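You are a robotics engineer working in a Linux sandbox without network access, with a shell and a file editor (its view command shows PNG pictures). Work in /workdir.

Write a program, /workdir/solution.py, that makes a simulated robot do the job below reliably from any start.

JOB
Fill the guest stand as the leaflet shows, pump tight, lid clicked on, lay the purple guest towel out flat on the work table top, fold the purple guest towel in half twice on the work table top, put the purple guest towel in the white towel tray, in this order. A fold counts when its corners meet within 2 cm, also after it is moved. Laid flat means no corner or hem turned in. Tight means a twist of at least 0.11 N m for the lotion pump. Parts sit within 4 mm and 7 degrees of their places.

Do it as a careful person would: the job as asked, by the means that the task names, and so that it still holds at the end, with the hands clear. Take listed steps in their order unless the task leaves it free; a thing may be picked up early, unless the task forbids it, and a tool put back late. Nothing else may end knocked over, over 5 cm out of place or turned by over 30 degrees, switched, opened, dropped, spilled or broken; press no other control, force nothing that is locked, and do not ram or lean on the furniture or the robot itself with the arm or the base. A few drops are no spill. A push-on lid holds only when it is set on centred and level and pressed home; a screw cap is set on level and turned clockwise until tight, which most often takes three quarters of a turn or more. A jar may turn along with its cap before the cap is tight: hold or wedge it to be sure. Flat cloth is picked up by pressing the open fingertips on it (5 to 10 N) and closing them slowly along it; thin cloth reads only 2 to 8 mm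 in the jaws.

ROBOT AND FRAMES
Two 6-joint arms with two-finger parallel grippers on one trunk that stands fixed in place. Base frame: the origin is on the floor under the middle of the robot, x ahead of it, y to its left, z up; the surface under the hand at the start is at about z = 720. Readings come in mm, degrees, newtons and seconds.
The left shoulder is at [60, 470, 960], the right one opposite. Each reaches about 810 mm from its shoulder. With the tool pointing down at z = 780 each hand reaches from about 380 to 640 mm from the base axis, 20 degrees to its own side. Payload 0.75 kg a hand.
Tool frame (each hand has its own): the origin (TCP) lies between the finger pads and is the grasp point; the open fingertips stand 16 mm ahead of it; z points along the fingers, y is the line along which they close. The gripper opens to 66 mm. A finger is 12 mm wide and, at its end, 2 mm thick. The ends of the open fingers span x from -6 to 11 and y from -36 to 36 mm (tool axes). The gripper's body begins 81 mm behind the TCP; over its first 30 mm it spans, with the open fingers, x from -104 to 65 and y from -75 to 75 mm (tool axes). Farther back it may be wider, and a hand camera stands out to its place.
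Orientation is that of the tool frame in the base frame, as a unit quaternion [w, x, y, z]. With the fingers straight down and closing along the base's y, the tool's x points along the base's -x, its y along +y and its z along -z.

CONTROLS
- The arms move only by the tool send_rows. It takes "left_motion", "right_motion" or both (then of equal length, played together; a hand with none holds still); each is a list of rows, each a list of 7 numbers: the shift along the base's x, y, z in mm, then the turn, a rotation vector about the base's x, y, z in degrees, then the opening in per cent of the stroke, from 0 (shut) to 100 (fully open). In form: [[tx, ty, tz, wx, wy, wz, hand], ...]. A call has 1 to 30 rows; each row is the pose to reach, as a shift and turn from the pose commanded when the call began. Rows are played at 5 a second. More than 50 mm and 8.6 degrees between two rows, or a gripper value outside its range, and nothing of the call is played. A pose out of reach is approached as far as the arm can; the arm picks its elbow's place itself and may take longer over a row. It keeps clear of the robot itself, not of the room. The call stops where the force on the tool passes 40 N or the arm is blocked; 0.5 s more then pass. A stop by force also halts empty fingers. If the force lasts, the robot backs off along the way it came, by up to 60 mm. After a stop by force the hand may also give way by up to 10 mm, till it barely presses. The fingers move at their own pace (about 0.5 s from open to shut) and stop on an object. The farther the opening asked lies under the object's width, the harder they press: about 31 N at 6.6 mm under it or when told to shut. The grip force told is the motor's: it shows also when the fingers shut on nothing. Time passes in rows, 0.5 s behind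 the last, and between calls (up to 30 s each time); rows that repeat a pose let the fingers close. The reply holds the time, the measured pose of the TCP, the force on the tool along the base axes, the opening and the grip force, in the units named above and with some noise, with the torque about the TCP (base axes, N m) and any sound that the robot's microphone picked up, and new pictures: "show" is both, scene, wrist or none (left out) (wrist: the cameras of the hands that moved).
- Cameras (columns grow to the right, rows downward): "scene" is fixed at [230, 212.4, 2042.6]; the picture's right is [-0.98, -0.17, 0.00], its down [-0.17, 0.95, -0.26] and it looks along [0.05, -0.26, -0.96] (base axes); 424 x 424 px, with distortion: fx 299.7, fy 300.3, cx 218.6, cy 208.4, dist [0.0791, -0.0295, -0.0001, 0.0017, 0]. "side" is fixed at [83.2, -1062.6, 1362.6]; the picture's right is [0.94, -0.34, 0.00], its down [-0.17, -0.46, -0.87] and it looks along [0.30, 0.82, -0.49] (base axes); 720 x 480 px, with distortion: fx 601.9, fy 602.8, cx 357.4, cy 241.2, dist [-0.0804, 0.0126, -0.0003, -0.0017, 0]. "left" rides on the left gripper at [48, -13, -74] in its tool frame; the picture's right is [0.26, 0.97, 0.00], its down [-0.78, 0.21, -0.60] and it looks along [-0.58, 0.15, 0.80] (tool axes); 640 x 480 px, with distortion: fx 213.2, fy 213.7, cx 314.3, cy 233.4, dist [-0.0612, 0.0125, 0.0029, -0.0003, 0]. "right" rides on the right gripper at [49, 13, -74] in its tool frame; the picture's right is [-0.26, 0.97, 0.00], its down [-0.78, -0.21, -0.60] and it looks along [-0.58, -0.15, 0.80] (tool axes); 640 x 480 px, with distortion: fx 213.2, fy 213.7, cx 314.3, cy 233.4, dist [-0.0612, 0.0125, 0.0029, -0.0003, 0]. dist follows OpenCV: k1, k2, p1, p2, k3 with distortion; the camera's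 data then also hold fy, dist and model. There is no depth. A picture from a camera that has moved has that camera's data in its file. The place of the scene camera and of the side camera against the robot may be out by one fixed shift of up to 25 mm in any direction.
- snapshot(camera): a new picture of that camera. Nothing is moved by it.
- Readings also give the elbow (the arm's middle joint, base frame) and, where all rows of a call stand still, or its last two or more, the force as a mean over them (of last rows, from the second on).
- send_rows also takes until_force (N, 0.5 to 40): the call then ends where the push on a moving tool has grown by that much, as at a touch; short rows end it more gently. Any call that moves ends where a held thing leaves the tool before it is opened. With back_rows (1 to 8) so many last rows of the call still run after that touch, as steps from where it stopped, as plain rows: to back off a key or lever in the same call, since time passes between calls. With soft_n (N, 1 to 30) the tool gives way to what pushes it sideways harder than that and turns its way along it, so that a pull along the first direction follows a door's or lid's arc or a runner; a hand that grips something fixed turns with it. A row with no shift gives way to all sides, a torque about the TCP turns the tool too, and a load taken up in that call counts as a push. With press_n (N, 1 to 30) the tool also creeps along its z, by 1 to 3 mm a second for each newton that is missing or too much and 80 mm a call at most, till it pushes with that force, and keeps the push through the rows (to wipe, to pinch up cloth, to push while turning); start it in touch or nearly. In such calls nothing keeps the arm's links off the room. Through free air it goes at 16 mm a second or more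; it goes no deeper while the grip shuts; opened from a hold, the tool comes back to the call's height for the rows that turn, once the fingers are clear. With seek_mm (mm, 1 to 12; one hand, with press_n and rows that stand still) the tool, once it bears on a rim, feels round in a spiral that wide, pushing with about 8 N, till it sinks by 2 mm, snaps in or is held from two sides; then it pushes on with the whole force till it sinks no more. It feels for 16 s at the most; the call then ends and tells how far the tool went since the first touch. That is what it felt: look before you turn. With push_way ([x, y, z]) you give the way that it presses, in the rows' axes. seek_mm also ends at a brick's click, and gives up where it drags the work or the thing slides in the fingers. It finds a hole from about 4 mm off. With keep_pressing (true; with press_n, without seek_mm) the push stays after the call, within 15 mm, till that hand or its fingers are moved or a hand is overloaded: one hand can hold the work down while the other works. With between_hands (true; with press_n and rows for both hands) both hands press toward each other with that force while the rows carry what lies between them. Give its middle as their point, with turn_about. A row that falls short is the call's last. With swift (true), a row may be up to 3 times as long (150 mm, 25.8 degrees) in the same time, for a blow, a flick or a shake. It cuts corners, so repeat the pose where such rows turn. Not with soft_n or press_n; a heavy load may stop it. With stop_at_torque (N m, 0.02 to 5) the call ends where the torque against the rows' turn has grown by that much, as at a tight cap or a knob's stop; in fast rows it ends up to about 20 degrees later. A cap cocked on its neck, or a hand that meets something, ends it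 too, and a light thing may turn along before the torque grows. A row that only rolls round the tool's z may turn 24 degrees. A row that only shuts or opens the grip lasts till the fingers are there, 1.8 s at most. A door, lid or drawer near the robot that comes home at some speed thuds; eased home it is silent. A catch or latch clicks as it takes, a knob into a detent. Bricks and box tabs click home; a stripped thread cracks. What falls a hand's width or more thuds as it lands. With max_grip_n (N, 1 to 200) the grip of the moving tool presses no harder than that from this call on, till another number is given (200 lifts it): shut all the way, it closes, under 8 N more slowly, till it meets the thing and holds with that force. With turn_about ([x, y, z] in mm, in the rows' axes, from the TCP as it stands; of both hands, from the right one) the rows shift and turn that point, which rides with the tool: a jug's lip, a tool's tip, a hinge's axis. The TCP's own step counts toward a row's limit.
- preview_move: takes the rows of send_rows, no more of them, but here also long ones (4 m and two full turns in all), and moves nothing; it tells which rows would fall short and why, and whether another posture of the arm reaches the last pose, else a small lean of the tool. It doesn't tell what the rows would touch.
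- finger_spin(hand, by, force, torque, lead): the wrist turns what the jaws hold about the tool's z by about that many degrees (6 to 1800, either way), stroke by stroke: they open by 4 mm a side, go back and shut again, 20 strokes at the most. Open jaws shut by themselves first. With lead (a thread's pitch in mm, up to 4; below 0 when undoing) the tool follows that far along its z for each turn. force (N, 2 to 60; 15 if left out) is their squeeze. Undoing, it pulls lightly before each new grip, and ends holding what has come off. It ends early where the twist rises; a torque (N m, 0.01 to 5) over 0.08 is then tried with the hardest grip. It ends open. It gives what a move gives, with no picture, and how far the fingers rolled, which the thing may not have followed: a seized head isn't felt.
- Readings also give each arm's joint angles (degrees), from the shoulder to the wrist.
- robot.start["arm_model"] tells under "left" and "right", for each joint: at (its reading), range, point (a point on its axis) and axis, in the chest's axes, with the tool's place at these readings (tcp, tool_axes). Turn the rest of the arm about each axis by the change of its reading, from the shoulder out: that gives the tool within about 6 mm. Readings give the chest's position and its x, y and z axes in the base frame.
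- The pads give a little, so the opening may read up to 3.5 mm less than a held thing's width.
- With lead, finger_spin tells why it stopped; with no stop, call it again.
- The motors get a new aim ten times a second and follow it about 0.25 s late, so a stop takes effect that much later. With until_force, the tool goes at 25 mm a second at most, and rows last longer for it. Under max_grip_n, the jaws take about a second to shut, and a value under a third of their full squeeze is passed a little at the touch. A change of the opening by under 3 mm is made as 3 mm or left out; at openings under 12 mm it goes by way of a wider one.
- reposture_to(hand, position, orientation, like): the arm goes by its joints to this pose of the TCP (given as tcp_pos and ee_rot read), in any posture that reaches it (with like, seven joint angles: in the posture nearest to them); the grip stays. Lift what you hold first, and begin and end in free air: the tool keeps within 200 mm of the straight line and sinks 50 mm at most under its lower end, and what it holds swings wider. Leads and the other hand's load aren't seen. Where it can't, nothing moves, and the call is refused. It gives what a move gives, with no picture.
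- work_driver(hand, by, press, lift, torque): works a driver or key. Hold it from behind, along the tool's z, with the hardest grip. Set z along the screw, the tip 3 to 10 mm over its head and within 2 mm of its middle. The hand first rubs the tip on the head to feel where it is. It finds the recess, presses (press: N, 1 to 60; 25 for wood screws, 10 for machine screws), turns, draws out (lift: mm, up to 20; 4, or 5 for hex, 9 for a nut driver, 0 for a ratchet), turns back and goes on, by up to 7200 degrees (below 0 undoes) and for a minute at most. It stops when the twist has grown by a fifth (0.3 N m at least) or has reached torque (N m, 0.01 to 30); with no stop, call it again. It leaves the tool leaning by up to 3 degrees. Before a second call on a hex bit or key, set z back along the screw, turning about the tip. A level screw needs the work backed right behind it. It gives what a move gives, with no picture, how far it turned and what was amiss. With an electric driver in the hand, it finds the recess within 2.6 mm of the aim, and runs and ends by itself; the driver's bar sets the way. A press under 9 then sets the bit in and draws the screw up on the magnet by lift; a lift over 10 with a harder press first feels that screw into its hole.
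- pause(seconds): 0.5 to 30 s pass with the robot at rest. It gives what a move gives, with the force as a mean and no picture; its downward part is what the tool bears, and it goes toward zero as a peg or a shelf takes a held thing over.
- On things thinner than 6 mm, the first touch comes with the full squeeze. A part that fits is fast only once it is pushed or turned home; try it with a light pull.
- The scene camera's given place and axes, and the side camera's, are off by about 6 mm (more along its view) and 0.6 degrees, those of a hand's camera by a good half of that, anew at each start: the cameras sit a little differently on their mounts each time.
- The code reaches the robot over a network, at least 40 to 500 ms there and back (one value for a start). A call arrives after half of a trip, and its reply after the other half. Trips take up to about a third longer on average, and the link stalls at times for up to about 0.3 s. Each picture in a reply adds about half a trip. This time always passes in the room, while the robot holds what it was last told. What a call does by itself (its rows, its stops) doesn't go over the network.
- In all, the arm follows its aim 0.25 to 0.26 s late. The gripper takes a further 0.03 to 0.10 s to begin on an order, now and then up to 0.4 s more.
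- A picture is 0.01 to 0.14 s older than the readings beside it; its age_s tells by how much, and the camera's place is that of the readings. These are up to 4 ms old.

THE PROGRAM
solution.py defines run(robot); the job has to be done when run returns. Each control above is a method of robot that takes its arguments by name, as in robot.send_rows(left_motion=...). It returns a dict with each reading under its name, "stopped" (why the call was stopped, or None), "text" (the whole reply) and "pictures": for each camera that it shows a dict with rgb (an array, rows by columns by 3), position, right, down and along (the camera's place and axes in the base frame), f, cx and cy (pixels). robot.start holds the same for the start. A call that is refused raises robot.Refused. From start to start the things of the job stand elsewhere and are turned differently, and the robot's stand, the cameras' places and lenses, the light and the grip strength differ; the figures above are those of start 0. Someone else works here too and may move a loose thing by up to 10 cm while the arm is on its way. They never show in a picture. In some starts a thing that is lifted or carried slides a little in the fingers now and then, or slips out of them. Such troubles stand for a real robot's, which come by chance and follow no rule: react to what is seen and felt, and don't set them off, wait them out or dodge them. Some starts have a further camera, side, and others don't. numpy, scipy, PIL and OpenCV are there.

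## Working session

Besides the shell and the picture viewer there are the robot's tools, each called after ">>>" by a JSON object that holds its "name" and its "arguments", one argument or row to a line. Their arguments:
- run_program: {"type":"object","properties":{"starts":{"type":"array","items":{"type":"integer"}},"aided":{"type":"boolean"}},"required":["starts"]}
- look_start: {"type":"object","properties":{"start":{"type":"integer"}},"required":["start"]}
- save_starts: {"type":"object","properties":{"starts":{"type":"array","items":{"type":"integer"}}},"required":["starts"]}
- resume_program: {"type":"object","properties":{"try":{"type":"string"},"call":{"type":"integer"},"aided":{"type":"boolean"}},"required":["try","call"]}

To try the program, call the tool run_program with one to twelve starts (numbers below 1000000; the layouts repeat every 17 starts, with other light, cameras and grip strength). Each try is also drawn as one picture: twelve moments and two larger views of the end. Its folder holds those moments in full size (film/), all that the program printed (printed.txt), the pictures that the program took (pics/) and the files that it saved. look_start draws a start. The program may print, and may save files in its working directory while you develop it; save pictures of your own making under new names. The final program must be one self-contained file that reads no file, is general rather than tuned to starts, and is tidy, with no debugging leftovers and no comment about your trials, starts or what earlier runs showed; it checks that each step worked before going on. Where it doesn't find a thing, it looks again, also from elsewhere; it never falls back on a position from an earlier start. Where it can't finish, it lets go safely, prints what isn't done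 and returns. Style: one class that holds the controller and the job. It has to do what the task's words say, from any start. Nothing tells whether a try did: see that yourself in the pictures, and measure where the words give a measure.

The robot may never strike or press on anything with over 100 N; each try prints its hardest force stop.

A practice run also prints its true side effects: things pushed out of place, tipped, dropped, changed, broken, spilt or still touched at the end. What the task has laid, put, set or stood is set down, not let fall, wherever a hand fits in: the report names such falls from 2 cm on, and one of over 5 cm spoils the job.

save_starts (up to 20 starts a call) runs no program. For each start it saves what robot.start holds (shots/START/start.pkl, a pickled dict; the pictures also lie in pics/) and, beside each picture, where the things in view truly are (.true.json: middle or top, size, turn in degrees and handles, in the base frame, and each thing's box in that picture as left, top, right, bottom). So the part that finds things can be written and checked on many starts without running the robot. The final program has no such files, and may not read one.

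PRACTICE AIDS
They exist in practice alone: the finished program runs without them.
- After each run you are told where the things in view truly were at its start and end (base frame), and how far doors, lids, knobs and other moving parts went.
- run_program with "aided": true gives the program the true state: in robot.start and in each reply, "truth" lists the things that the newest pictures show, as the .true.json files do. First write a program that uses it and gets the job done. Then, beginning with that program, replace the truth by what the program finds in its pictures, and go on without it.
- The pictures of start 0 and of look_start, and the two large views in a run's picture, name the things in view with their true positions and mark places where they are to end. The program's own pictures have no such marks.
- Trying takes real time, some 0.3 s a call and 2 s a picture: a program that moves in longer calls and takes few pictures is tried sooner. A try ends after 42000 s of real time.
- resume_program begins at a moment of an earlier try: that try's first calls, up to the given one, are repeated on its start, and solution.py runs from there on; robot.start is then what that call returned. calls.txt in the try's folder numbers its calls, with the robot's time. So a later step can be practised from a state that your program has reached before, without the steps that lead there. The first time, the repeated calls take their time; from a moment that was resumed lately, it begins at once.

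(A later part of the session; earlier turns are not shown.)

```bash
cd /workdir/dev && cat things.py && cat e3.py hooks.py lg.py dv.py t42.py
```

```text
# ---------------------------------------------------------------- the round things

DARKER, LIGHTER, ANY = (-1, 0, 0), (1, 0, 0), (0, 0, 0)

# grip: (width, height of the fingertips); solids: (radius, foot, top); rings: (radius, height, side that shows, change of Lab outward);
# skin: change of Lab across the silhouette; tint: redness, blueness and their spreads, found at spots: (radius, height).
THINGS = {
    'mug': SimpleNamespace(
        grip=(51.0, 52.0), solids=[(25.5, 0, 75)], skin=(0, 0.9, -0.4), tint=(-0.78, 0.28, 0.2, 0.2), spots=[(24, 75), (18, 75)],
        rings=[(25.9, 75, 'all', (-0.6, 0.8, 0)), (22.6, 75, 'all', LIGHTER), (25.5, 0, 'near', (0, 0.9, -0.4))]),
    'flask': SimpleNamespace(
        grip=(42.0, 36.0), solids=[(21, 0, 56.3), (9.5, 64, 76)], skin=(0, -0.7, 0.7), tint=(0.09, 0.64, 0.14, 0.24), spots=[(17, 60), (12, 64), (7, 76)],
        rings=[(4.75, 76, 'all', LIGHTER), (9.5, 76, 'all', ANY), (21, 56.3, 'far', ANY), (21, 56.3, 'near', DARKER),
               (20.8, 0, 'near', (0, -0.7, 0.7))]),
    'pot': SimpleNamespace(
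        grip=(46.0, 21.0), solids=[(23, 0, 40)], skin=DARKER, tint=(-0.22, 0.39, 0.15, 0.16), spots=[(22, 40), (7, 34)],
        rings=[(23, 40, 'all', DARKER), (19.9, 40, 'all', LIGHTER), (23, 0, 'near', DARKER)]),
    'dish': SimpleNamespace(
        grip=(58.0, 15.0), solids=[(29, 14, 28), (21.7, 0, 14)], skin=DARKER, tint=(-0.16, 0.33, 0.14, 0.16), spots=[(27, 28), (18, 22), (8, 22)],
        rings=[(29, 28, 'far', DARKER), (25.5, 28, 'all', LIGHTER), (28.7, 14, 'near', DARKER)]),
    'soap': SimpleNamespace(
        grip=(43.0, 10.0), solids=[(21.5, 2, 20)], skin=(-0.5, -0.85, 0), tint=(0.08, 0.37, 0.22, 0.16), spots=[(17, 22), (8, 22)],
        rings=[(21.5, 20, 'far', (-0.5, -0.85, 0)), (21.5, 2, 'near', (-0.5, -0.85, 0))]),
    'lid': SimpleNamespace(
        grip=(13.0, 13.5), solids=[(26, 0, 12), (6.5, 12, 24)], skin=(-0.7, 0, -0.7), tint=(-0.04, 0.04, 0.14, 0.16), spots=[(22, 12), (14, 12)],
        rings=[(26, 12, 'far', (-0.7, 0, -0.7)), (26, 0, 'near', (-0.7, 0, -0.7)), (6.5, 24, 'near', DARKER)]),
    'pump': SimpleNamespace(
        grip=(26.6, 38.0), solids=[(13.3, 33, 47.5), (8.5, 55, 65)], skin=(0, 0, -1), tint=(0.07, -0.36, 0.18, 0.32), spots=[(5, 65), (11, 47.5)],
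        rings=[(13.3, 47.5, 'far', (0, 0, -1)), (12.6, 33, 'near', (0, 0, -1)), (8.5, 65, 'all', ANY)]),
    'brush': SimpleNamespace(grip=(12.0, 55.0), solids=[(6, 0, 155)], tint=(-0.08, -0.36, 0.14, 0.24)),
}
TUBE = SimpleNamespace(solids=[(2.7, 0, 12)], skin=DARKER, rings=[(2.7, 0, 'near', DARKER)] * 2)
PUMP_FOOT = 2.0      # the tip of the pump's tube stands this far over the tray's floor
PUMP_LOOSE = 39.0    # and this far over the flask's foot before it is screwed down
TWIST = 0.16         # N m at which the pump is taken to be tight
COLLAR, NOZZLE = 49.0, (25.0, 60.0)
FIXTURES = {'socket': [(9.5, 24, 50)], 'holder': [(9, 0, 45)], 'brush': [(7, 0, 125), (14, 125, 155)]}
BULK = {name: (max(s[0] for s in thing.solids), max(s[2] for s in thing.solids)) for name, thing in THINGS.items()}
BULK.update(pump=(14, 65), brush=(10, 155))


def blocked(points, eye, cylinders):
    """Which points are hidden from eye by upright cylinders (x, y, radius, foot, top)."""
    way, hidden = eye - points, np.zeros(len(points), bool)
    rise = np.where(np.abs(way[:, 2]) < 1e-6, 1e-6, way[:, 2])
    for x, y, radius, foot, top in cylinders:
        low, high = np.sort([(foot + 0.5 - points[:, 2]) / rise, (top - 0.5 - points[:, 2]) / rise], axis=0).clip(0, 1)
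        out = points[:, :2] - [x, y]
        nearest = np.clip(-(out * way[:, :2]).sum(1) / (way[:, :2] ** 2).sum(1).clip(1e-6), low, high)
        hidden |= (high > low) & (np.linalg.norm(out + nearest[:, None] * way[:, :2], axis=1) < radius - 0.5)
    return hidden


def round_outline(thing, eye):
    """Chords of a round thing's edges that show from eye, in its own frame, and their contrasts."""
    parts = []
    for radius, height, side, contrast in thing.rings:
        chords = ring((0, 0, height), radius, int(12 + 1.5 * radius))
        near = ((eye - chords[:, 0])[:, :2] * chords[:, 0, :2]).sum(1) > 0
        parts.append((chords[{'all': near | ~near, 'near': near, 'far': ~near}[side]], contrast))
    distance, bearing = np.hypot(*eye[:2]), np.arctan2(eye[1], eye[0])
    for radius, foot, top in thing.solids:
        if distance > radius + 3:
            for sign, ends in ((-1, (top, foot)), (1, (foot, top))):
                a = bearing + sign * np.arccos(radius / distance)
                line = [np.array([radius * np.cos(a), radius * np.sin(a), z]) for z in ends]
                parts.append((stroke(*line, int(2 + (top - foot) * distance / np.linalg.norm(eye) / 3)), thing.skin))
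    chords = np.concatenate([c for c, _ in parts])
    contrast = np.concatenate([np.tile(k, (len(c), 1)) for c, k in parts]).astype(float)
    shown = ~blocked(chords[:, 0], eye, [(0, 0, *solid) for solid in thing.solids])
    return chords[shown], contrast[shown]


def brush_outline(eye):
    """Like round_outline, for the brush's handle and neck."""
    toward = unit(eye - [0, 0, 6])
    side = unit(np.cross([0, 0, 1], toward))
    profile = [(6, 6), (6, 50), (6, 87), (3.6, 115), (3.6, 126)]
    ends = [[sign * radius * side + [0, 0, z] for radius, z in profile][::sign] for sign in (-1, 1)]
    chords = [stroke(a, b, int(np.linalg.norm(b - a) / 3)) for line in ends for a, b in zip(line, line[1:])]
    dome = apply(frame([0, 0, 6], np.c_[side, np.cross(toward, side), toward]), ring((0, 0, 0), 6, 36)[19:])
    chords = np.concatenate(chords + [dome])
    return chords, np.zeros((len(chords), 3))


def tint_likeness(view, tint):
    return np.exp(-0.5 * (((view.tint[..., :2] - np.float32(tint[:2])) / np.float32(tint[2:])) ** 2).sum(2))


def tint_share(thing, view, pose, others=()):
    """How well the tint at the spots of a thing at pose agrees with its own."""
    spots = apply(pose, np.concatenate([ring((0, 0, z), r, 12)[:, 0] for r, z in thing.spots]))
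    pixels = project(view.pic, view.cam, spots)
    shown = (sample(1 - view.covered, pixels, cv2.BORDER_CONSTANT) > 0) & ~blocked(spots, view.cam[:3, 3], others)
    return sample(tint_likeness(view, thing.tint), pixels)[shown].sum() / max(shown.sum(), 6)


def round_guesses(thing, view, feet, count=3):
    """Of the places feet, those where the picture looks most like the thing: (score, place) each."""
    clear = (1 - view.hidden).astype(np.float32)

    def mean_at(image, places, points):
        pixels = project(view.pic, view.cam, places[:, None] + points)
        weight = sample(clear, pixels, cv2.BORDER_CONSTANT)
        return sample(image, pixels), weight / np.maximum(weight.sum(1, keepdims=True), 0.6 * len(points))

    spots = np.concatenate([ring((0, 0, z), r, 8)[:, 0] for r, z in thing.spots])
    colour = np.prod(mean_at(tint_likeness(view, thing.tint), feet, spots), axis=0).sum(1)
    feet, colour = feet[colour > 0.25], colour[colour > 0.25]
    if not len(feet):
        return []
    radius, height, _, contrast = max(thing.rings, key=lambda r: r[:2])
    contrast = contrast if any(contrast) else thing.skin
    image = view.lab @ np.float32(contrast)
    inner, weight = mean_at(image, feet, ring((0, 0, height), radius - 1.7, 20)[:, 0])
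    outer, _ = mean_at(image, feet, ring((0, 0, height), radius + 2.3, 20)[:, 0])
    score, found = colour * (np.tanh((outer - inner) / 10) * weight).sum(1), []
    while len(found) < count and score.max() > 0.08:
        found.append((score.max(), feet[score.argmax()]))
        score = np.where(np.linalg.norm(feet - found[-1][1], axis=1) < 8, 0, score)
    return found


def brush_guesses(view, level):
    """The likeliest pose of the lying brush at that level, with its head either way."""
    cell = 2.5
    x, y = np.meshgrid(np.arange(150, 700, cell), np.arange(-680, -100, cell), indexing='ij')
    pixels = project(view.pic, view.cam, np.stack([x, y, level + 0 * x], -1))
    votes = sample((tint_likeness(view, THINGS['brush'].tint) - 0.4) * (1 - view.hidden), pixels, cv2.BORDER_CONSTANT)
    u, v = np.meshgrid(*[np.arange(-36, 37) * cell] * 2, indexing='ij')
    found = []
    for yaw in range(0, 180, 4):
        c, s = np.cos(np.radians(yaw)), np.sin(np.radians(yaw))
        out = np.maximum(np.abs(c * u + s * v) - 77, np.abs(c * v - s * u) - 5)
        kernel = np.where(out < 0, 1.0, np.where((out > 3) & (out < 10), -0.6, 0)).astype(np.float32)
        score = cv2.filter2D(votes, -1, kernel, borderType=cv2.BORDER_CONSTANT)
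        best = np.unravel_index(score.argmax(), score.shape)
        found.append((score[best], x[best], y[best], yaw))
    _, x, y, yaw = max(found)
    return [frame([x, y, level], turn([0, 0, yaw + back]) @ turn([0, 90, 0])) @ frame([0, 0, -77]) for back in (0, 180)]


def box_corners(low, high):
    return np.array(np.meshgrid(*zip(low, high))).reshape(3, -1).T.astype(float)


def fit_brush_head(view, foot):
    """How far the standing brush's top is off its axis (x, y), which way its bristles point, and how well that fits."""
    handle = [np.r_[ring((0, 0, a), p, 8)[:, 0], ring((0, 0, b), q, 8)[:, 0]] for p, a, q, b in ((6, 45, 6, 87), (6, 87, 3.6, 128))]
    head, bristles = box_corners((-5.3, -2.3, 128), (5.3, 2.3, 154.5)), box_corners((6, -3.5, 130), (14, 3.5, 152))
    corner = project(view.pic, view.cam, foot + [0, 0, 140]) - 70
    tint = sample(view.tint, corner + np.dstack(np.meshgrid(*[np.arange(280) / 2] * 2)))
    white = np.clip((tint[..., 1] - 0.7 * tint[..., 0]) / 0.25, 0, 1) - 0.5
    yellow = np.clip((-tint[..., 1] - 0.5 * tint[..., 0]) / 0.25, 0, 1) - 0.5

    def agreement(x):
        pose = frame(foot, turn(np.degrees([-x[1], x[0], 0]) / 150) @ turn([0, 0, x[2]]))
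        parts = [(part, 1) for part in handle] + [(head, 1), (bristles, 2)][::1 if apply(inverse(pose), view.cam[:3, 3])[0] > 5 else -1]
        labels = np.zeros(white.shape, np.uint8)
        for points, label in parts:
            pixels = 16 * (project(view.pic, view.cam, apply(pose, points)) - corner)
            cv2.fillConvexPoly(labels, cv2.convexHull(pixels.astype(np.int32)), label, cv2.LINE_8, 3)
        votes = yellow[labels == 1], white[labels == 2]
        return votes[0].sum() + 2 * votes[1].sum(), 0.5 + min(votes[0].mean(), votes[1].mean())

    best = np.array(max(((x, y, a) for x in range(-8, 9, 4) for y in range(-8, 9, 4) for a in range(-180, 180, 24)), key=agreement), float)
    for size in (2, 2, 1, 1, 0.5, 0.5, 0.25):
        best = max(best + size * np.array(np.meshgrid(*[(0, -1, 1)] * 3)).reshape(3, -1).T * [1, 1, 5], key=agreement)
    return best[:2], wrap(best[2]), agreement(best)[1]


def fit_round(thing, view, pose, spread, others=(), reaches=(9, 6, 4, 2.5), hidden=None):
    """Fit a round thing near pose; spread is the covariance of its shift and turn, or their deviations.

    Gives the pose, its covariance, and the share of its visible outline that lies on edges."""
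    eye, hidden = view.cam[:3, 3], view.hidden if hidden is None else hidden
    local = apply(inverse(pose), eye)
    chords, contrast = brush_outline(local) if thing is THINGS['brush'] else round_outline(thing, local)
    free = ~blocked(apply(pose, chords[:, 0]), eye, others)
    x, cov, seen, miss = fit_edges(view.lab, lambda x: project(view.pic, view.cam, apply(nudged(pose, x), chords)),
                                   lambda x, c: (free & (sample(hidden, c[:, 0]) == 0), contrast),
                                   np.zeros(6), spread, reaches)
    return nudged(pose, x), cov, (miss < 1.0).sum() / max(seen.sum(), 0.5 * len(chords))


# ---------------------------------------------------------------- room for the hand

def hand_boxes(hand, opening):
    """Boxes, as lowest and highest corners in the tool frame, that hold the fingers, the body and the cameras."""
    side = 1 if hand == 'right' else -1
    boxes = [((-32, -76, -112), (32, 76, -79)), ((-106, -25, -140), (0, 25, -79)), ((-40, -40, -220), (40, 40, -112)),
             ((25, 13 * side - 17, -110), (67, 13 * side + 17, -60))]
    for back, front, inner, outer, low, high in ((-6, 11, 0, 4.5, 8, 16), (-9, 12, 0, 8.5, 0, 8), (-14, 16, 1.5, 17, -20, 0),
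                                                 (-23, 22, 3.5, 27, -45, -20), (-27, 27, 6, 29, -66, -45), (-27, 27, 0, 42, -80, -66)):
        boxes += [((back, opening / 2 + inner, low), (front, opening / 2 + outer, high)),
                  ((back, -opening / 2 - outer, low), (front, -opening / 2 - inner, high))]
    return np.array(boxes, float)


def surface_of(cylinders):
    """Points on upright cylinders (x, y, radius, foot, top)."""
    rings = [ring((x, y, z), radius, 16)[:, 0] for x, y, radius, foot, top in cylinders
             for z in np.linspace(foot, top, int(2 + (top - foot) / 12))]
    return np.concatenate(rings + [ring((x, y, top), radius / 2, 6)[:, 0] for x, y, radius, _, top in cylinders])


def room_between(boxes, pose, points):
    """The least distance from the points, and from the table, to boxes that are given in the frame pose."""
    local = apply(inverse(pose), points)[:, None]
    beyond = np.maximum(boxes[:, 0] - local, local - boxes[:, 1])
    distance = np.linalg.norm(beyond.clip(0), axis=2) + beyond.max(2).clip(None, 0)
    lowest = (boxes[:4] * pose[2, :3]).min(1).sum(1).min() + pose[2, 3]
    return min(distance.min(), lowest - TABLE)
def body(J, L):
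    J.survey()
    for f, a, n in ((J.seat, ['mug'], 'mug'), (J.seat, ['flask'], 'flask'), (J.set_pump, [], 'pump'), (J.stand_brush, [], 'brush'), (J.face_bristles, [], 'brush'), (J.park, ['lid'], 'lid'), (J.seat, ['pot'], 'pot'), (J.seat, ['dish'], 'dish'), (J.close_pot, [], 'lid'), (J.lay_soap, [], 'soap')):
        say('==', n, len(L.log)); f(*a); say(rel(L, n))
def run(robot): dev(robot, body)


# ================================================================ development only
import pickle, time, traceback
np.set_printoptions(suppress=True, linewidth=200, precision=1)
class Logged:
    def __init__(s, robot):
        s.robot, s.start, s.Refused, s.log, s.job, s.truth = robot, robot.start, robot.Refused, [], None, {}
        s.note(robot.start)
    def note(s, r):
        for t in r.get('truth') or []: s.truth[t['name']] = t
    def __getattr__(s, name):
        f = getattr(s.robot, name)
        def g(**k):
            r = f(**k); s.note(r)
            light = dict(r); light['pictures'] = {c: {a: b for a, b in p.items() if a != 'rgb'} for c, p in (r.get('pictures') or {}).items()}
            s.log.append({'name': name, 'args': k, 'reply': light}); return r
        return g
def say(*a): print(*a, file=open('log.txt', 'a'))
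def dev(robot, body):
    L = Logged(robot); J = Job(L); views = []
    look = J.look
    def spy(hand, *a, **k):
        v = look(hand, *a, **k); views.append((len(L.log), hand, v, J.pose(hand), J.gap(hand), dict(L.truth))); v.more = dict(boards={b: J.board(b) for b in BOARDS}, load=J.load, in_hand=J.in_hand, stands=dict(J.stands)); return v
    J.look = spy
    try: body(J, L)
    except Exception as e: print('CRASH', repr(e)); say(traceback.format_exc())
    V = [dict(call=n, hand=h, cam=v.cam, pose=p, gap=g, truth=t, fitted=v.fitted, tag=getattr(v, 'tag', None), **v.more,
              pic={a: b for a, b in v.pic.items() if a != 'rgb'}) for n, h, v, p, g, t in views]
    pickle.dump(dict(start=robot.start, log=L.log, views=V, state=J.state, cov=J.cov, mount=J.mount, table=J.table, opening=J.opening,
                     known=J.known), open('log.pkl', 'wb'))
NAMES = {'mug': 'tooth mug', 'flask': 'lotion flask', 'pot': 'cotton wool pot', 'dish': 'round soap dish', 'soap': 'round rose soap', 'pump': 'lotion pump', 'lid': 'wooden pot lid', 'brush': 'guest toothbrush', 'towel': 'purple guest towel', 'stand': 'guest stand'}
def rel(L, n):
    if NAMES[n] not in L.truth: return ''
    t, s = L.truth[NAMES[n]], L.truth['guest stand']; p = apply(inverse(board_pose([*s['centre'][:2], s['yaw'] + 90])), [*t['centre'][:2], t['foot_top_z'][0]])
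    return 'TRUE %s %s tilt %s yaw %s' % (n, p.round(), t['tilt'], t['yaw'])
def extra(r): return [x[:150] for x in r['text'].split('\n') if not x.startswith(('left', 'chest', 'right_', 'right joints', 'time', 'pictures', 'truth'))]
from lib import *
from dv import show,sheet,pickle,json,glob,Image,bundle,marks
def load(run):
    d=f'/workdir/runs/{run}'; L=pickle.load(open(d+'/log.pkl','rb'))
    F={c:sorted(glob.glob(f'{d}/pics/*_{c}.png'),key=lambda f:int(f.split('/')[-1].split('_')[0])) for c in('left','right','scene','side')}
    n={c:sum(1 for l in L['log'] if c in l['reply']['pictures']) for c in F}; F={c:F[c][len(F[c])-n[c]:] for c in F}
    for l in L['log']:
        for c,p in l['reply']['pictures'].items(): p['rgb']=np.array(Image.open(F[c].pop(0)).convert('RGB'))
    for v in L['views']:
        ls=[l for l in L['log'][:v['call']] if v['hand'] in l['reply']['pictures']]
        v['pic']=(ls[-1]['reply'] if ls else L['start'])['pictures'][v['hand']]
    return L
def view_of(L,v):
    h=v['hand']; m=finger_mask(v['pic'],L['mount'][h],v['gap']); return SimpleNamespace(pic=v['pic'],cam=v['cam'],lab=lab_image(v['pic']['rgb']),hidden=m,covered=m,hand=h,tint=tint_of(v['pic']['rgb'],L['table'][h]))
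def closeup(pic,cam,c,S,n=250,up=(0,0,1)):
    a=unit(c-cam[:3,3]); r=unit(np.cross(a,up)); dn=np.cross(a,r)
    g=np.linspace(-S,S,n); P=c+g[None,:,None]*r+g[:,None,None]*dn
    return cv2.remap(pic['rgb'],project(pic,cam,P).astype(np.float32),None,cv2.INTER_CUBIC)
def label(im,t): 
    im=np.ascontiguousarray(im); cv2.putText(im,str(t),(2,12),0,.45,(0,0,0),3); cv2.putText(im,str(t),(2,12),0,.45,(255,255,255)); return im
NAMES={'mug':'tooth mug','flask':'lotion flask','pot':'cotton wool pot','dish':'round soap dish','soap':'round rose soap','pump':'lotion pump','lid':'wooden pot lid','brush':'guest toothbrush','towel':'purple guest towel','stand':'guest stand','blue tray':'toiletries tray','white tray':'white towel tray'}
def shot(s):
    r=SimpleNamespace(start=pickle.load(open(f'/workdir/shots/{s}/start.pkl','rb'))); T={}
    r.snapshot=lambda camera:r.start
    for f in glob.glob(f'/workdir/shots/{s}/**/*.true.json',recursive=True):
        j=json.load(open(f))
        for t in (j if isinstance(j,list) else j['things']): T[t['name']]=t
    return Job(r),T
def to_est(J,T,board='blue tray'):
    t=T[NAMES[board]]; return J.board(board)@inverse(board_pose([*t['centre'][:2],t['yaw']+90]))
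from core import *
import pickle, json, glob
from PIL import Image
from vis0 import sheet
def tool_T(r,h):
    q=r[h+'_ee_rot']; return frame(r[h+'_tcp_pos'],Rotation.from_quat([*q[1:],q[0]]).as_matrix())
def show(pic,items,s=2,crop=None,gamma=1):
    im=pic['rgb'] if gamma==1 else (255*(pic['rgb']/255.)**gamma).astype(np.uint8)
    im=cv2.resize(im,None,fx=s,fy=s,interpolation=cv2.INTER_CUBIC)
    for uv,col in items:
        for u in np.asarray(uv).reshape(-1,2):
            if abs(u).max()<3000: cv2.circle(im,tuple(np.round(((u+.5)*s-.5)*16).astype(int)),14,col,-1,cv2.LINE_AA,4)
    if crop is not None:
        c=np.clip(np.array(crop),0,None).astype(int)*s; im=im[c[1]:c[3],c[0]:c[2]]
    return im
def marks(ch,seen,miss): return [(ch[seen&(miss<1),0],(0,255,0)),(ch[seen&~(miss<1),0],(255,0,0))]
np.set_printoptions(suppress=True,linewidth=200,precision=2)
def bundle(views,outline,G,Gs,X,Xs,reaches,usable=None,verbose=True):
    """views: list of (group index, lab, data); outline(G,x,data)->(chords px, contrast, seen)"""
    G0=G.copy(); nG=len(G); nx=X.shape[1]; n=nG+X.size
    for reach in reaches:
        H=np.diag(np.r_[np.asarray(Gs,float)**-2,np.tile(np.asarray(Xs,float)**-2,len(X))]); g=-H@np.r_[G-G0,X.ravel()]; E=[]
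        for i,lab,d in views:
            ch,con,seen=outline(G,X[i],d); h,w=lab.shape[:2]
            seen=seen&(np.abs(ch[:,0]-[w/2,h/2])<[w/2-4,h/2-4]).all(1)
            if seen.sum()<5: continue
            c=ch[seen]; N=normals_of(c); f,s,st=edges_near(lab,c,con[seen],reach)
            sc=max(.3,reach*.3); W=np.clip((s-1.2)/3.6,0,1)*np.sqrt(s.clip(0)/s[:,:1].clip(1e-6))/(1+(f/sc)**2)**2; k=W.argmax(1); r=np.arange(len(c)); W=W[r,k]/sc**2/2; f=f[r,k]
            z=np.r_[G,X[i]]
            J=np.stack([((outline((z+.02*e)[:nG],(z+.02*e)[nG:],d)[0][seen,0]-c[:,0])*N).sum(1)/.02 for e in np.eye(len(z))],1)
            idx=np.r_[np.arange(nG),nG+i*nx+np.arange(nx)]
            H[np.ix_(idx,idx)]+=J.T@(J*W[:,None]); g[idx]+=J.T@(W*f); E.append(np.abs(f[W>0]))
        dz=np.linalg.solve(H,g); G=G+dz[:nG]; X=X+dz[nG:].reshape(X.shape); E=np.concatenate(E)
        if verbose: print(reach,'med %.2f in %.2f'%(np.median(E),(E<1).mean()),G)
    return G,X,np.sqrt(np.diag(np.linalg.inv(H)))[:nG]
from lg import *
import sys
def grid(ims,n,path='../v/b.png'):
    ims=list(ims)+[ims[0]*0]*(-len(ims)%n); Image.fromarray(np.vstack([np.hstack(ims[k:k+n]) for k in range(0,len(ims),n)])).save(path)
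if __name__=='__main__':
    L=load('019_start4'); ims=[label(v['pic']['rgb'],v['call']) for v in L['views'][-5:-3]]
    L=load('019_start10'); V=[v for v in L['views'] if v['load']=='brush']; print(len(V))
    ims+=[label(v['pic']['rgb'],v['call']) for v in V[:4]+V[-1:]+L['views'][-4:-2]]
    grid([cv2.resize(i,None,fx=.8,fy=.8,interpolation=cv2.INTER_AREA) for i in ims],3)
```

```bash
cd /workdir/dev && cat arms.py && sed -n 1,125p core.py
```

```text
# ---------------------------------------------------------------- the arms

HANDS = ('left', 'right')
TABLE = 720.0
STROKE = 66.0
TIP = np.array([3.7, 0.0, 14.7])                          # middle of the fingertips in the tool frame
PAD = np.array([2.0, 0.0, 14.7])                          # where a round thing's axis passes between them
PEDESTAL = (180.0, 833.0)                                 # front and top of the robot's own stand
JOINTS = [0, 1, 3, 4, 5, 6]

# A moving joint trails its command by: an offset, sag per load, friction, and friction per load (degrees).
TRAIL = np.array([[0, 0, 0.2, 0], [0, 1.35, 0.3, 0.5], [0, 0.7, 0.43, 0], [0, 0, 0.1, 0], [0, 0, 0.2, 0], [0, 0, 0.18, 0]])
TRAIL_SPREAD = np.array([[0.3, 0, 0.07, 0], [0.7, 0.3, 0.15, 0.2], [0.5, 0.4, 0.1, 0.1], [0.3, 0, 0.05, 0],
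                         [0.4, 0, 0.07, 0], [0.3, 0, 0.07, 0]])


def arm_of(start, hand):
    model = start['arm_model'][hand]
    chest = frame(start['chest position'], np.array(start['chest axes']).T)
    tool = frame(model['tcp'], Rotation.from_matrix(np.array(model['tool_axes']).T).as_matrix())
    return {'axes': unit(np.array(model['axis'])[JOINTS]) @ chest[:3, :3].T,
            'points': apply(chest, np.array(model['point'])[JOINTS]), 'tool': chest @ tool,
            'at': np.array(model['at'])[JOINTS], 'range': np.array(model['range'])[JOINTS]}


def arm_pose(arm, q):
    """The tool's pose at the joint angles q, and its change per degree of each joint."""
    pose, axes, points = np.eye(4), [], []
    for axis, point, angle in zip(arm['axes'], arm['points'], q - arm['at']):
        axes.append(pose[:3, :3] @ axis)
        points.append(apply(pose, point))
        spin = turn(axis * angle)
        pose = pose @ frame(point - spin @ point, spin)
    pose = pose @ arm['tool']
    return pose, np.r_[np.radians(np.cross(axes, pose[:3, 3] - np.array(points))).T, np.transpose(axes)]


def trail_terms(arm, q, way):
    """Per joint, what the numbers of TRAIL are multiplied with at q, when it moves this way (-1 to 1)."""
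    pose, slopes = arm_pose(arm, q)
    load = (slopes[2] + np.radians(np.cross(slopes[3:].T, -100 * pose[:3, 2]))[:, 2]) / np.radians(400)
    return np.c_[np.ones(6), load, way, way * np.abs(load)]


def arm_joints(arm, goal, q, rounds=12):
    """Joint angles near q that bring the tool to goal, and the room they leave to their limits."""
    scale = np.array([1, 1, 1, 4, 4, 4.0])
    for _ in range(rounds):
        pose, slopes = arm_pose(arm, q)
        error, slopes = offset(goal, pose) * scale, slopes * scale[:, None]
        if np.abs(error).max() < 0.02:
            return q, np.min([q - arm['range'][:, 0], arm['range'][:, 1] - q])
        step = np.linalg.solve(slopes.T @ slopes + 0.01 * np.eye(6), slopes.T @ error)
        q = q + step * min(1.0, 30 / np.abs(step).max())
    return q, -np.abs(error).max()


def tool_axes(heading=0.0, lean=0.0, sideways=0.0):
    """Fingers down with the camera looking toward heading, then leant that way and to the left of it."""
    return turn([0, 0, heading]) @ turn([0, -lean, 0]) @ turn([sideways, 0, 0]) @ np.diag([-1.0, 1, -1])


def heading_of(pose):
    return np.degrees(np.arctan2(-pose[0, 1], pose[1, 1]))


def tool_at(point, axes, held=TIP):
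    """The tool pose that brings held, a point in the tool frame, to point."""
    return frame(np.asarray(point, float) - axes @ held, axes)


def lifted(pose, height):
    return frame(pose[:3, 3] + [0, 0, height], pose[:3, :3])


def along_path(poses, knots, times):
    """Poses at the given times on the polyline through poses, which are passed at the times knots."""
    out = []
    for t in times:
        k = min(np.searchsorted(knots, t, 'right') - 1, len(poses) - 2)
        out.append(nudged(poses[k], offset(poses[k + 1], poses[k]) * (t - knots[k]) / (knots[k + 1] - knots[k])))
    return out
from types import SimpleNamespace

import cv2
import numpy as np
from scipy.spatial.transform import Rotation


# ---------------------------------------------------------------- geometry

def unit(v):
    v = np.asarray(v, float)
    return v / np.maximum(np.linalg.norm(v, axis=-1, keepdims=True), 1e-9)


def turn(vector):
    """Rotation matrix of a rotation vector given in degrees."""
    return cv2.Rodrigues(np.radians(np.asarray(vector, float)))[0]


def turn_of(matrix):
    """Rotation vector, in degrees, of a rotation matrix."""
    return np.degrees(Rotation.from_matrix(matrix).as_rotvec())


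def frame(position=(0, 0, 0), axes=None):
    pose = np.eye(4)
    pose[:3, 3] = position
    if axes is not None:
        pose[:3, :3] = axes
    return pose


def inverse(pose):
    return frame(-pose[:3, :3].T @ pose[:3, 3], pose[:3, :3].T)


def apply(pose, points):
    return np.asarray(points, float) @ pose[:3, :3].T + pose[:3, 3]


def nudged(pose, change):
    """The pose shifted by change[:3] and turned about its own origin by change[3:]."""
    return frame(pose[:3, 3] + change[:3], turn(change[3:6]) @ pose[:3, :3])


def offset(pose, base):
    """The change for which nudged(base, change) is pose."""
    return np.r_[pose[:3, 3] - base[:3, 3], turn_of(pose[:3, :3] @ base[:3, :3].T)]


def wrap(angle, period=360.0):
    return (angle + period / 2) % period - period / 2


def ring(centre, radius, count=40):
    """A level circle as short chords, counterclockwise: an array of count x 2 x 3."""
    a = np.linspace(0, 2 * np.pi, count, endpoint=False)[:, None] + [0, 0.01]
    return np.asarray(centre, float) + radius * np.stack([np.cos(a), np.sin(a), 0 * a], -1)


def stroke(start, end, count):
    """A straight line as short chords, like ring."""
    s = ((np.arange(count) + 0.5) / count)[:, None] + [0, 0.002]
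    return np.asarray(start, float) + s[..., None] * (np.asarray(end, float) - start)


# ---------------------------------------------------------------- cameras

def camera_pose(pic):
    axes = np.stack([pic['right'], pic['down'], pic['along']], 1)
    return frame(pic['position'], Rotation.from_matrix(axes).as_matrix())


def project(pic, cam, points):
    q = (np.asarray(points, float) - cam[:3, 3]) @ cam[:3, :3]
    depth = np.maximum(q[..., 2], 1e-3)
    x, y = np.clip(q[..., 0] / depth, -4, 4), np.clip(q[..., 1] / depth, -4, 4)
    k1, k2, p1, p2, k3 = pic.get('dist', np.zeros(5))
    r2 = np.minimum(x * x + y * y, 4.0)
    g = 1 + r2 * (k1 + r2 * (k2 + r2 * k3))
    u = x * g + 2 * p1 * x * y + p2 * (r2 + 2 * x * x)
    v = y * g + p1 * (r2 + 2 * y * y) + 2 * p2 * x * y
    return np.stack([pic['cx'] + pic['f'] * u, pic['cy'] + pic.get('fy', pic['f']) * v], -1)


def rays(pic, cam, pixels):
    lens = np.array([[pic['f'], 0, pic['cx']], [0, pic.get('fy', pic['f']), pic['cy']], [0, 0, 1.0]])
    flat = cv2.undistortPointsIter(np.asarray(pixels, float).reshape(-1, 1, 2), lens,
                                   np.asarray(pic.get('dist', np.zeros(5)), float), None, None,
                                   (cv2.TERM_CRITERIA_COUNT, 12, 0)).reshape(-1, 2)
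    return np.c_[flat, np.ones(len(flat))] @ cam[:3, :3].T


def on_level(pic, cam, pixels, z):
    d = rays(pic, cam, pixels)
    return cam[:3, 3] + d * ((z - cam[2, 3]) / np.minimum(d[:, 2], -1e-3))[:, None]


def sample(image, pixels, border=cv2.BORDER_REPLICATE):
    grid = np.asarray(pixels, np.float32)
    flat = grid.reshape(-1, 2)
    padded = np.zeros((-(-len(flat) // 512) * 512, 2), np.float32)
    padded[:len(flat)] = flat
    out = cv2.remap(image, padded.reshape(-1, 512, 2), None, cv2.INTER_LINEAR, borderMode=border)
    return out.reshape((-1,) + image.shape[2:])[:len(flat)].reshape(grid.shape[:-1] + image.shape[2:])


def lab_image(rgb):
    return cv2.cvtColor(cv2.GaussianBlur(rgb.astype(np.float32) / 255, (0, 0), 0.6), cv2.COLOR_RGB2Lab)


# ---------------------------------------------------------------- fitting outlines to edges

def normals_of(chords):
    """Unit normals of projected chords; they point out of a ring that is seen from above."""
    along = unit(chords[:, 1] - chords[:, 0])
    return np.c_[-along[:, 1], along[:, 0]]


def edges_near(lab, chords, contrast, reach):
    """The three best edges across each chord: offsets along the normal, strengths, steps in lightness.

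    contrast is, per chord, the expected change of (L, a, b) along the normal; zero takes any change."""
    normal = normals_of(chords)
    steps = np.arange(-reach - 1.5, reach + 1.51, 0.5)
```

```bash
cd /workdir/dev && cat shapes.py && sed -n 175,208p core.py && ls ../runs | tail -20
```

```text
# ---------------------------------------------------------------- colours

def tint_of(rgb, table):
    """Per pixel: redness, blueness and lightness as logarithms, each against the table's colour."""
    logs = np.log((cv2.GaussianBlur(rgb.astype(np.float32), (0, 0), 0.8) + 8) / (np.float32(table) + 8))
    return np.dstack([logs[..., 0] - logs[..., 1], logs[..., 2] - logs[..., 1], logs.mean(2)])


def table_colour(pic, cam, hidden):
    """The colour of the bare table in a picture, or None if little of it shows."""
    x, y = np.meshgrid(np.arange(260, 780, 8.0), np.arange(-560, 420, 8.0))
    pixels = project(pic, cam, np.stack([x, y, TABLE + 0 * x], -1)).reshape(-1, 2)
    colours = sample(pic['rgb'], pixels)[sample(1 - hidden, pixels, cv2.BORDER_CONSTANT) > 0].astype(float)
    red, green, blue = colours.T
    colours = colours[(red > 1.05 * green) & (green > 1.12 * blue) & (green > 70) & (red < 1.5 * green)]
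    return np.median(colours, axis=0) if len(colours) > 40 else None


# ---------------------------------------------------------------- the stand and the trays

STAND_TOP, WELL_DEPTH, TRAY_FLOOR = 24.0, 14.0, 5.0
WELLS = {'dish': (-33.7, 42.0, 22.3), 'flask': (30.5, 70.1, 21.6), 'mug': (28.5, -3.0, 26.0), 'pot': (-32.0, -52.0, 23.6)}
PLACES = {'mug': ('mug', 0), 'flask': ('flask', 0), 'pump': ('flask', 33), 'pot': ('pot', 0), 'dish': ('dish', 0),
          'lid': ('pot', 32), 'soap': ('dish', 19)}       # the well, and how far over its floor the thing's foot belongs
SOCKET, SOCKET_DEPTH = np.array([36.1, -74.0, 50.0]), 38.0
BOARDS = {'stand': (66.0, 105.0, STAND_TOP), 'blue tray': (87.5, 112.5, 11.0), 'white tray': (117.5, 112.5, 30.0)}


def board_pose(place):
    return frame([place[0], place[1], TABLE], turn([0, 0, place[2]]))


def board_outline(name, eye, empty=()):
    """Chords of a board's edges that show from eye, in its own frame, and their contrasts."""
    a, b, z = BOARDS[name]
    corners = np.array([(a, -b, z), (a, b, z), (-a, b, z), (-a, -b, z)])
    parts = []
    for start, end in zip(corners, np.roll(corners, -1, 0)):
        way = unit(end - start)
        facing = (eye - start) @ np.cross(way, [0, 0, 1])
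        if name == 'stand':
            if facing < 0 or facing > 25:
                parts.append((stroke(start, end, 32), (1 if facing < 0 else -1, 0, 0)))
        elif name == 'blue tray':
            parts.append((stroke(start + 14 * way, end - 14 * way, 32), (0, 0.3, 1)))
        elif facing < 0:
            parts.append((stroke(start + 14 * way, end - 14 * way, 32), (-0.3, 0, 1)))
        else:
            parts.append((stroke(start + 14 * way, end - 14 * way, 32) - [0, 0, z - 1], (-0.3, 0, 1)))
    if name == 'stand':
        parts += [(ring((x, y, z), r, 32), (1, 0, 0)) for well, (x, y, r) in WELLS.items() if well in empty]
        parts += [(ring(SOCKET, 6.7, 16), (1, 0, 0))] * ('socket' in empty)
    return np.concatenate([c for c, _ in parts]), np.concatenate([np.tile(k, (len(c), 1)) for c, k in parts]).astype(float)


def board_likeness(name, tint):
    red, blue, light = np.moveaxis(tint, -1, 0)
    if name == 'stand':
        return (light < -0.4) & (red > -0.12) & (blue < 0.55)
    if name == 'blue tray':
        return (red < -0.35) & (blue > 0.5)
    return (light > -0.15) & (blue > 0.22) & (red < -0.06) & (red > -0.4) & (blue < 0.75)


def board_guesses(name, view, count=3):
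    """The likeliest places of a board in a view, from its colour."""
    a, b, z = BOARDS[name]
    cell = 5.0
    x, y = np.meshgrid(np.arange(100, 850, cell), np.arange(-700, 600, cell), indexing='ij')
    pixels = project(view.pic, view.cam, np.stack([x, y, TABLE + z + 0 * x], -1))
    votes = np.where(board_likeness(name, view.tint), 1, -0.6).astype(np.float32) * (1 - view.hidden)
    votes = sample(votes, pixels, cv2.BORDER_CONSTANT)
    u, v = np.meshgrid(*[np.arange(-40, 41) * cell] * 2, indexing='ij')
    found = []
    for yaw in range(-45, 45, 6) if name == 'white tray' else range(-24, 25, 6):
        c, s = np.cos(np.radians(yaw)), np.sin(np.radians(yaw))
        out = np.maximum(np.abs(c * u + s * v) - a, np.abs(c * v - s * u) - b)
        kernel = np.where(out < 0, 1.0, np.where(out < 25, -1.0, 0)).astype(np.float32)
        score = cv2.filter2D(votes, -1, kernel, borderType=cv2.BORDER_CONSTANT)
        best = np.unravel_index(score.argmax(), score.shape)
        found.append((score[best], x[best], y[best], yaw))
    return [np.array(f[1:], float) for f in sorted(found, reverse=True)[:count]]
        x, bloom = x + change[:-1], change[-1]
        miss[seen] = np.where(worth[rows, pick] > 0, np.abs(error[rows, pick]), np.inf)
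    return x, np.linalg.inv(info)[:-1, :-1], seen, miss


# ---------------------------------------------------------------- the fingers as the hand's camera sees them

# Points of one finger as (tool x, distance out from its gripping face, tool z).
FINGER_EDGES = [((15.7, 17.5, -21.0), (8.9, 2.8, 13.0), 30), ((7.4, 0.1, 14.8), (0.1, 0, 14.5), 8),
                ((-1.8, 0.2, 12.4), (-21.4, 5.6, -41.1), 30)]
FINGER_HULLS = [
    [(8.5, 0, 14.8), (8.5, 2, 14.8), (-1, 0, 14.6), (-26.5, 7, -55), (-22, 9, -62), (19.6, 26, -41), (19, 6, -41)],
    [(x, y, z) for y in (6, 28) for x, z in ((19, -41), (25, -48), (27, -54), (25, -59), (19, -68), (-15, -68))]]


def on_finger(points, side, opening):
    return (np.asarray(points, float) + [0, opening / 2, 0]) * [1, side, 1]


def finger_edges(opening):
    return np.concatenate([stroke(*on_finger([a, b][::-side], side, opening), count)
                           for side in (-1, 1) for a, b, count in FINGER_EDGES])


def finger_mask(pic, mount, opening, margin=4):
    """Where the fingers hide the room, for a camera at mount in the tool frame."""
    mask = np.zeros(pic['rgb'].shape[:2], np.uint8)
    blend = np.linspace(0, 1, 7)[:, None, None, None]
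    for side in (-1, 1):
        for hull in FINGER_HULLS:
            corners = on_finger(hull, side, opening)
            pixels = project(pic, mount, blend * corners[:, None] + (1 - blend) * corners[None]).reshape(-1, 2)
            cv2.fillConvexPoly(mask, cv2.convexHull(np.round(pixels).astype(np.int32)), 1)
    return cv2.dilate(mask, np.ones((2 * margin + 1,) * 2, np.uint8))
010_start3
011_start0
011_start3
012_start0
012_start3
013_start0
013_start3
014_start0
015_start0
015_start6
016_start0
016_start6
017_start0
017_start6
018_start0
018_start6
019_start10
019_start4
020_start10
020_start4
```

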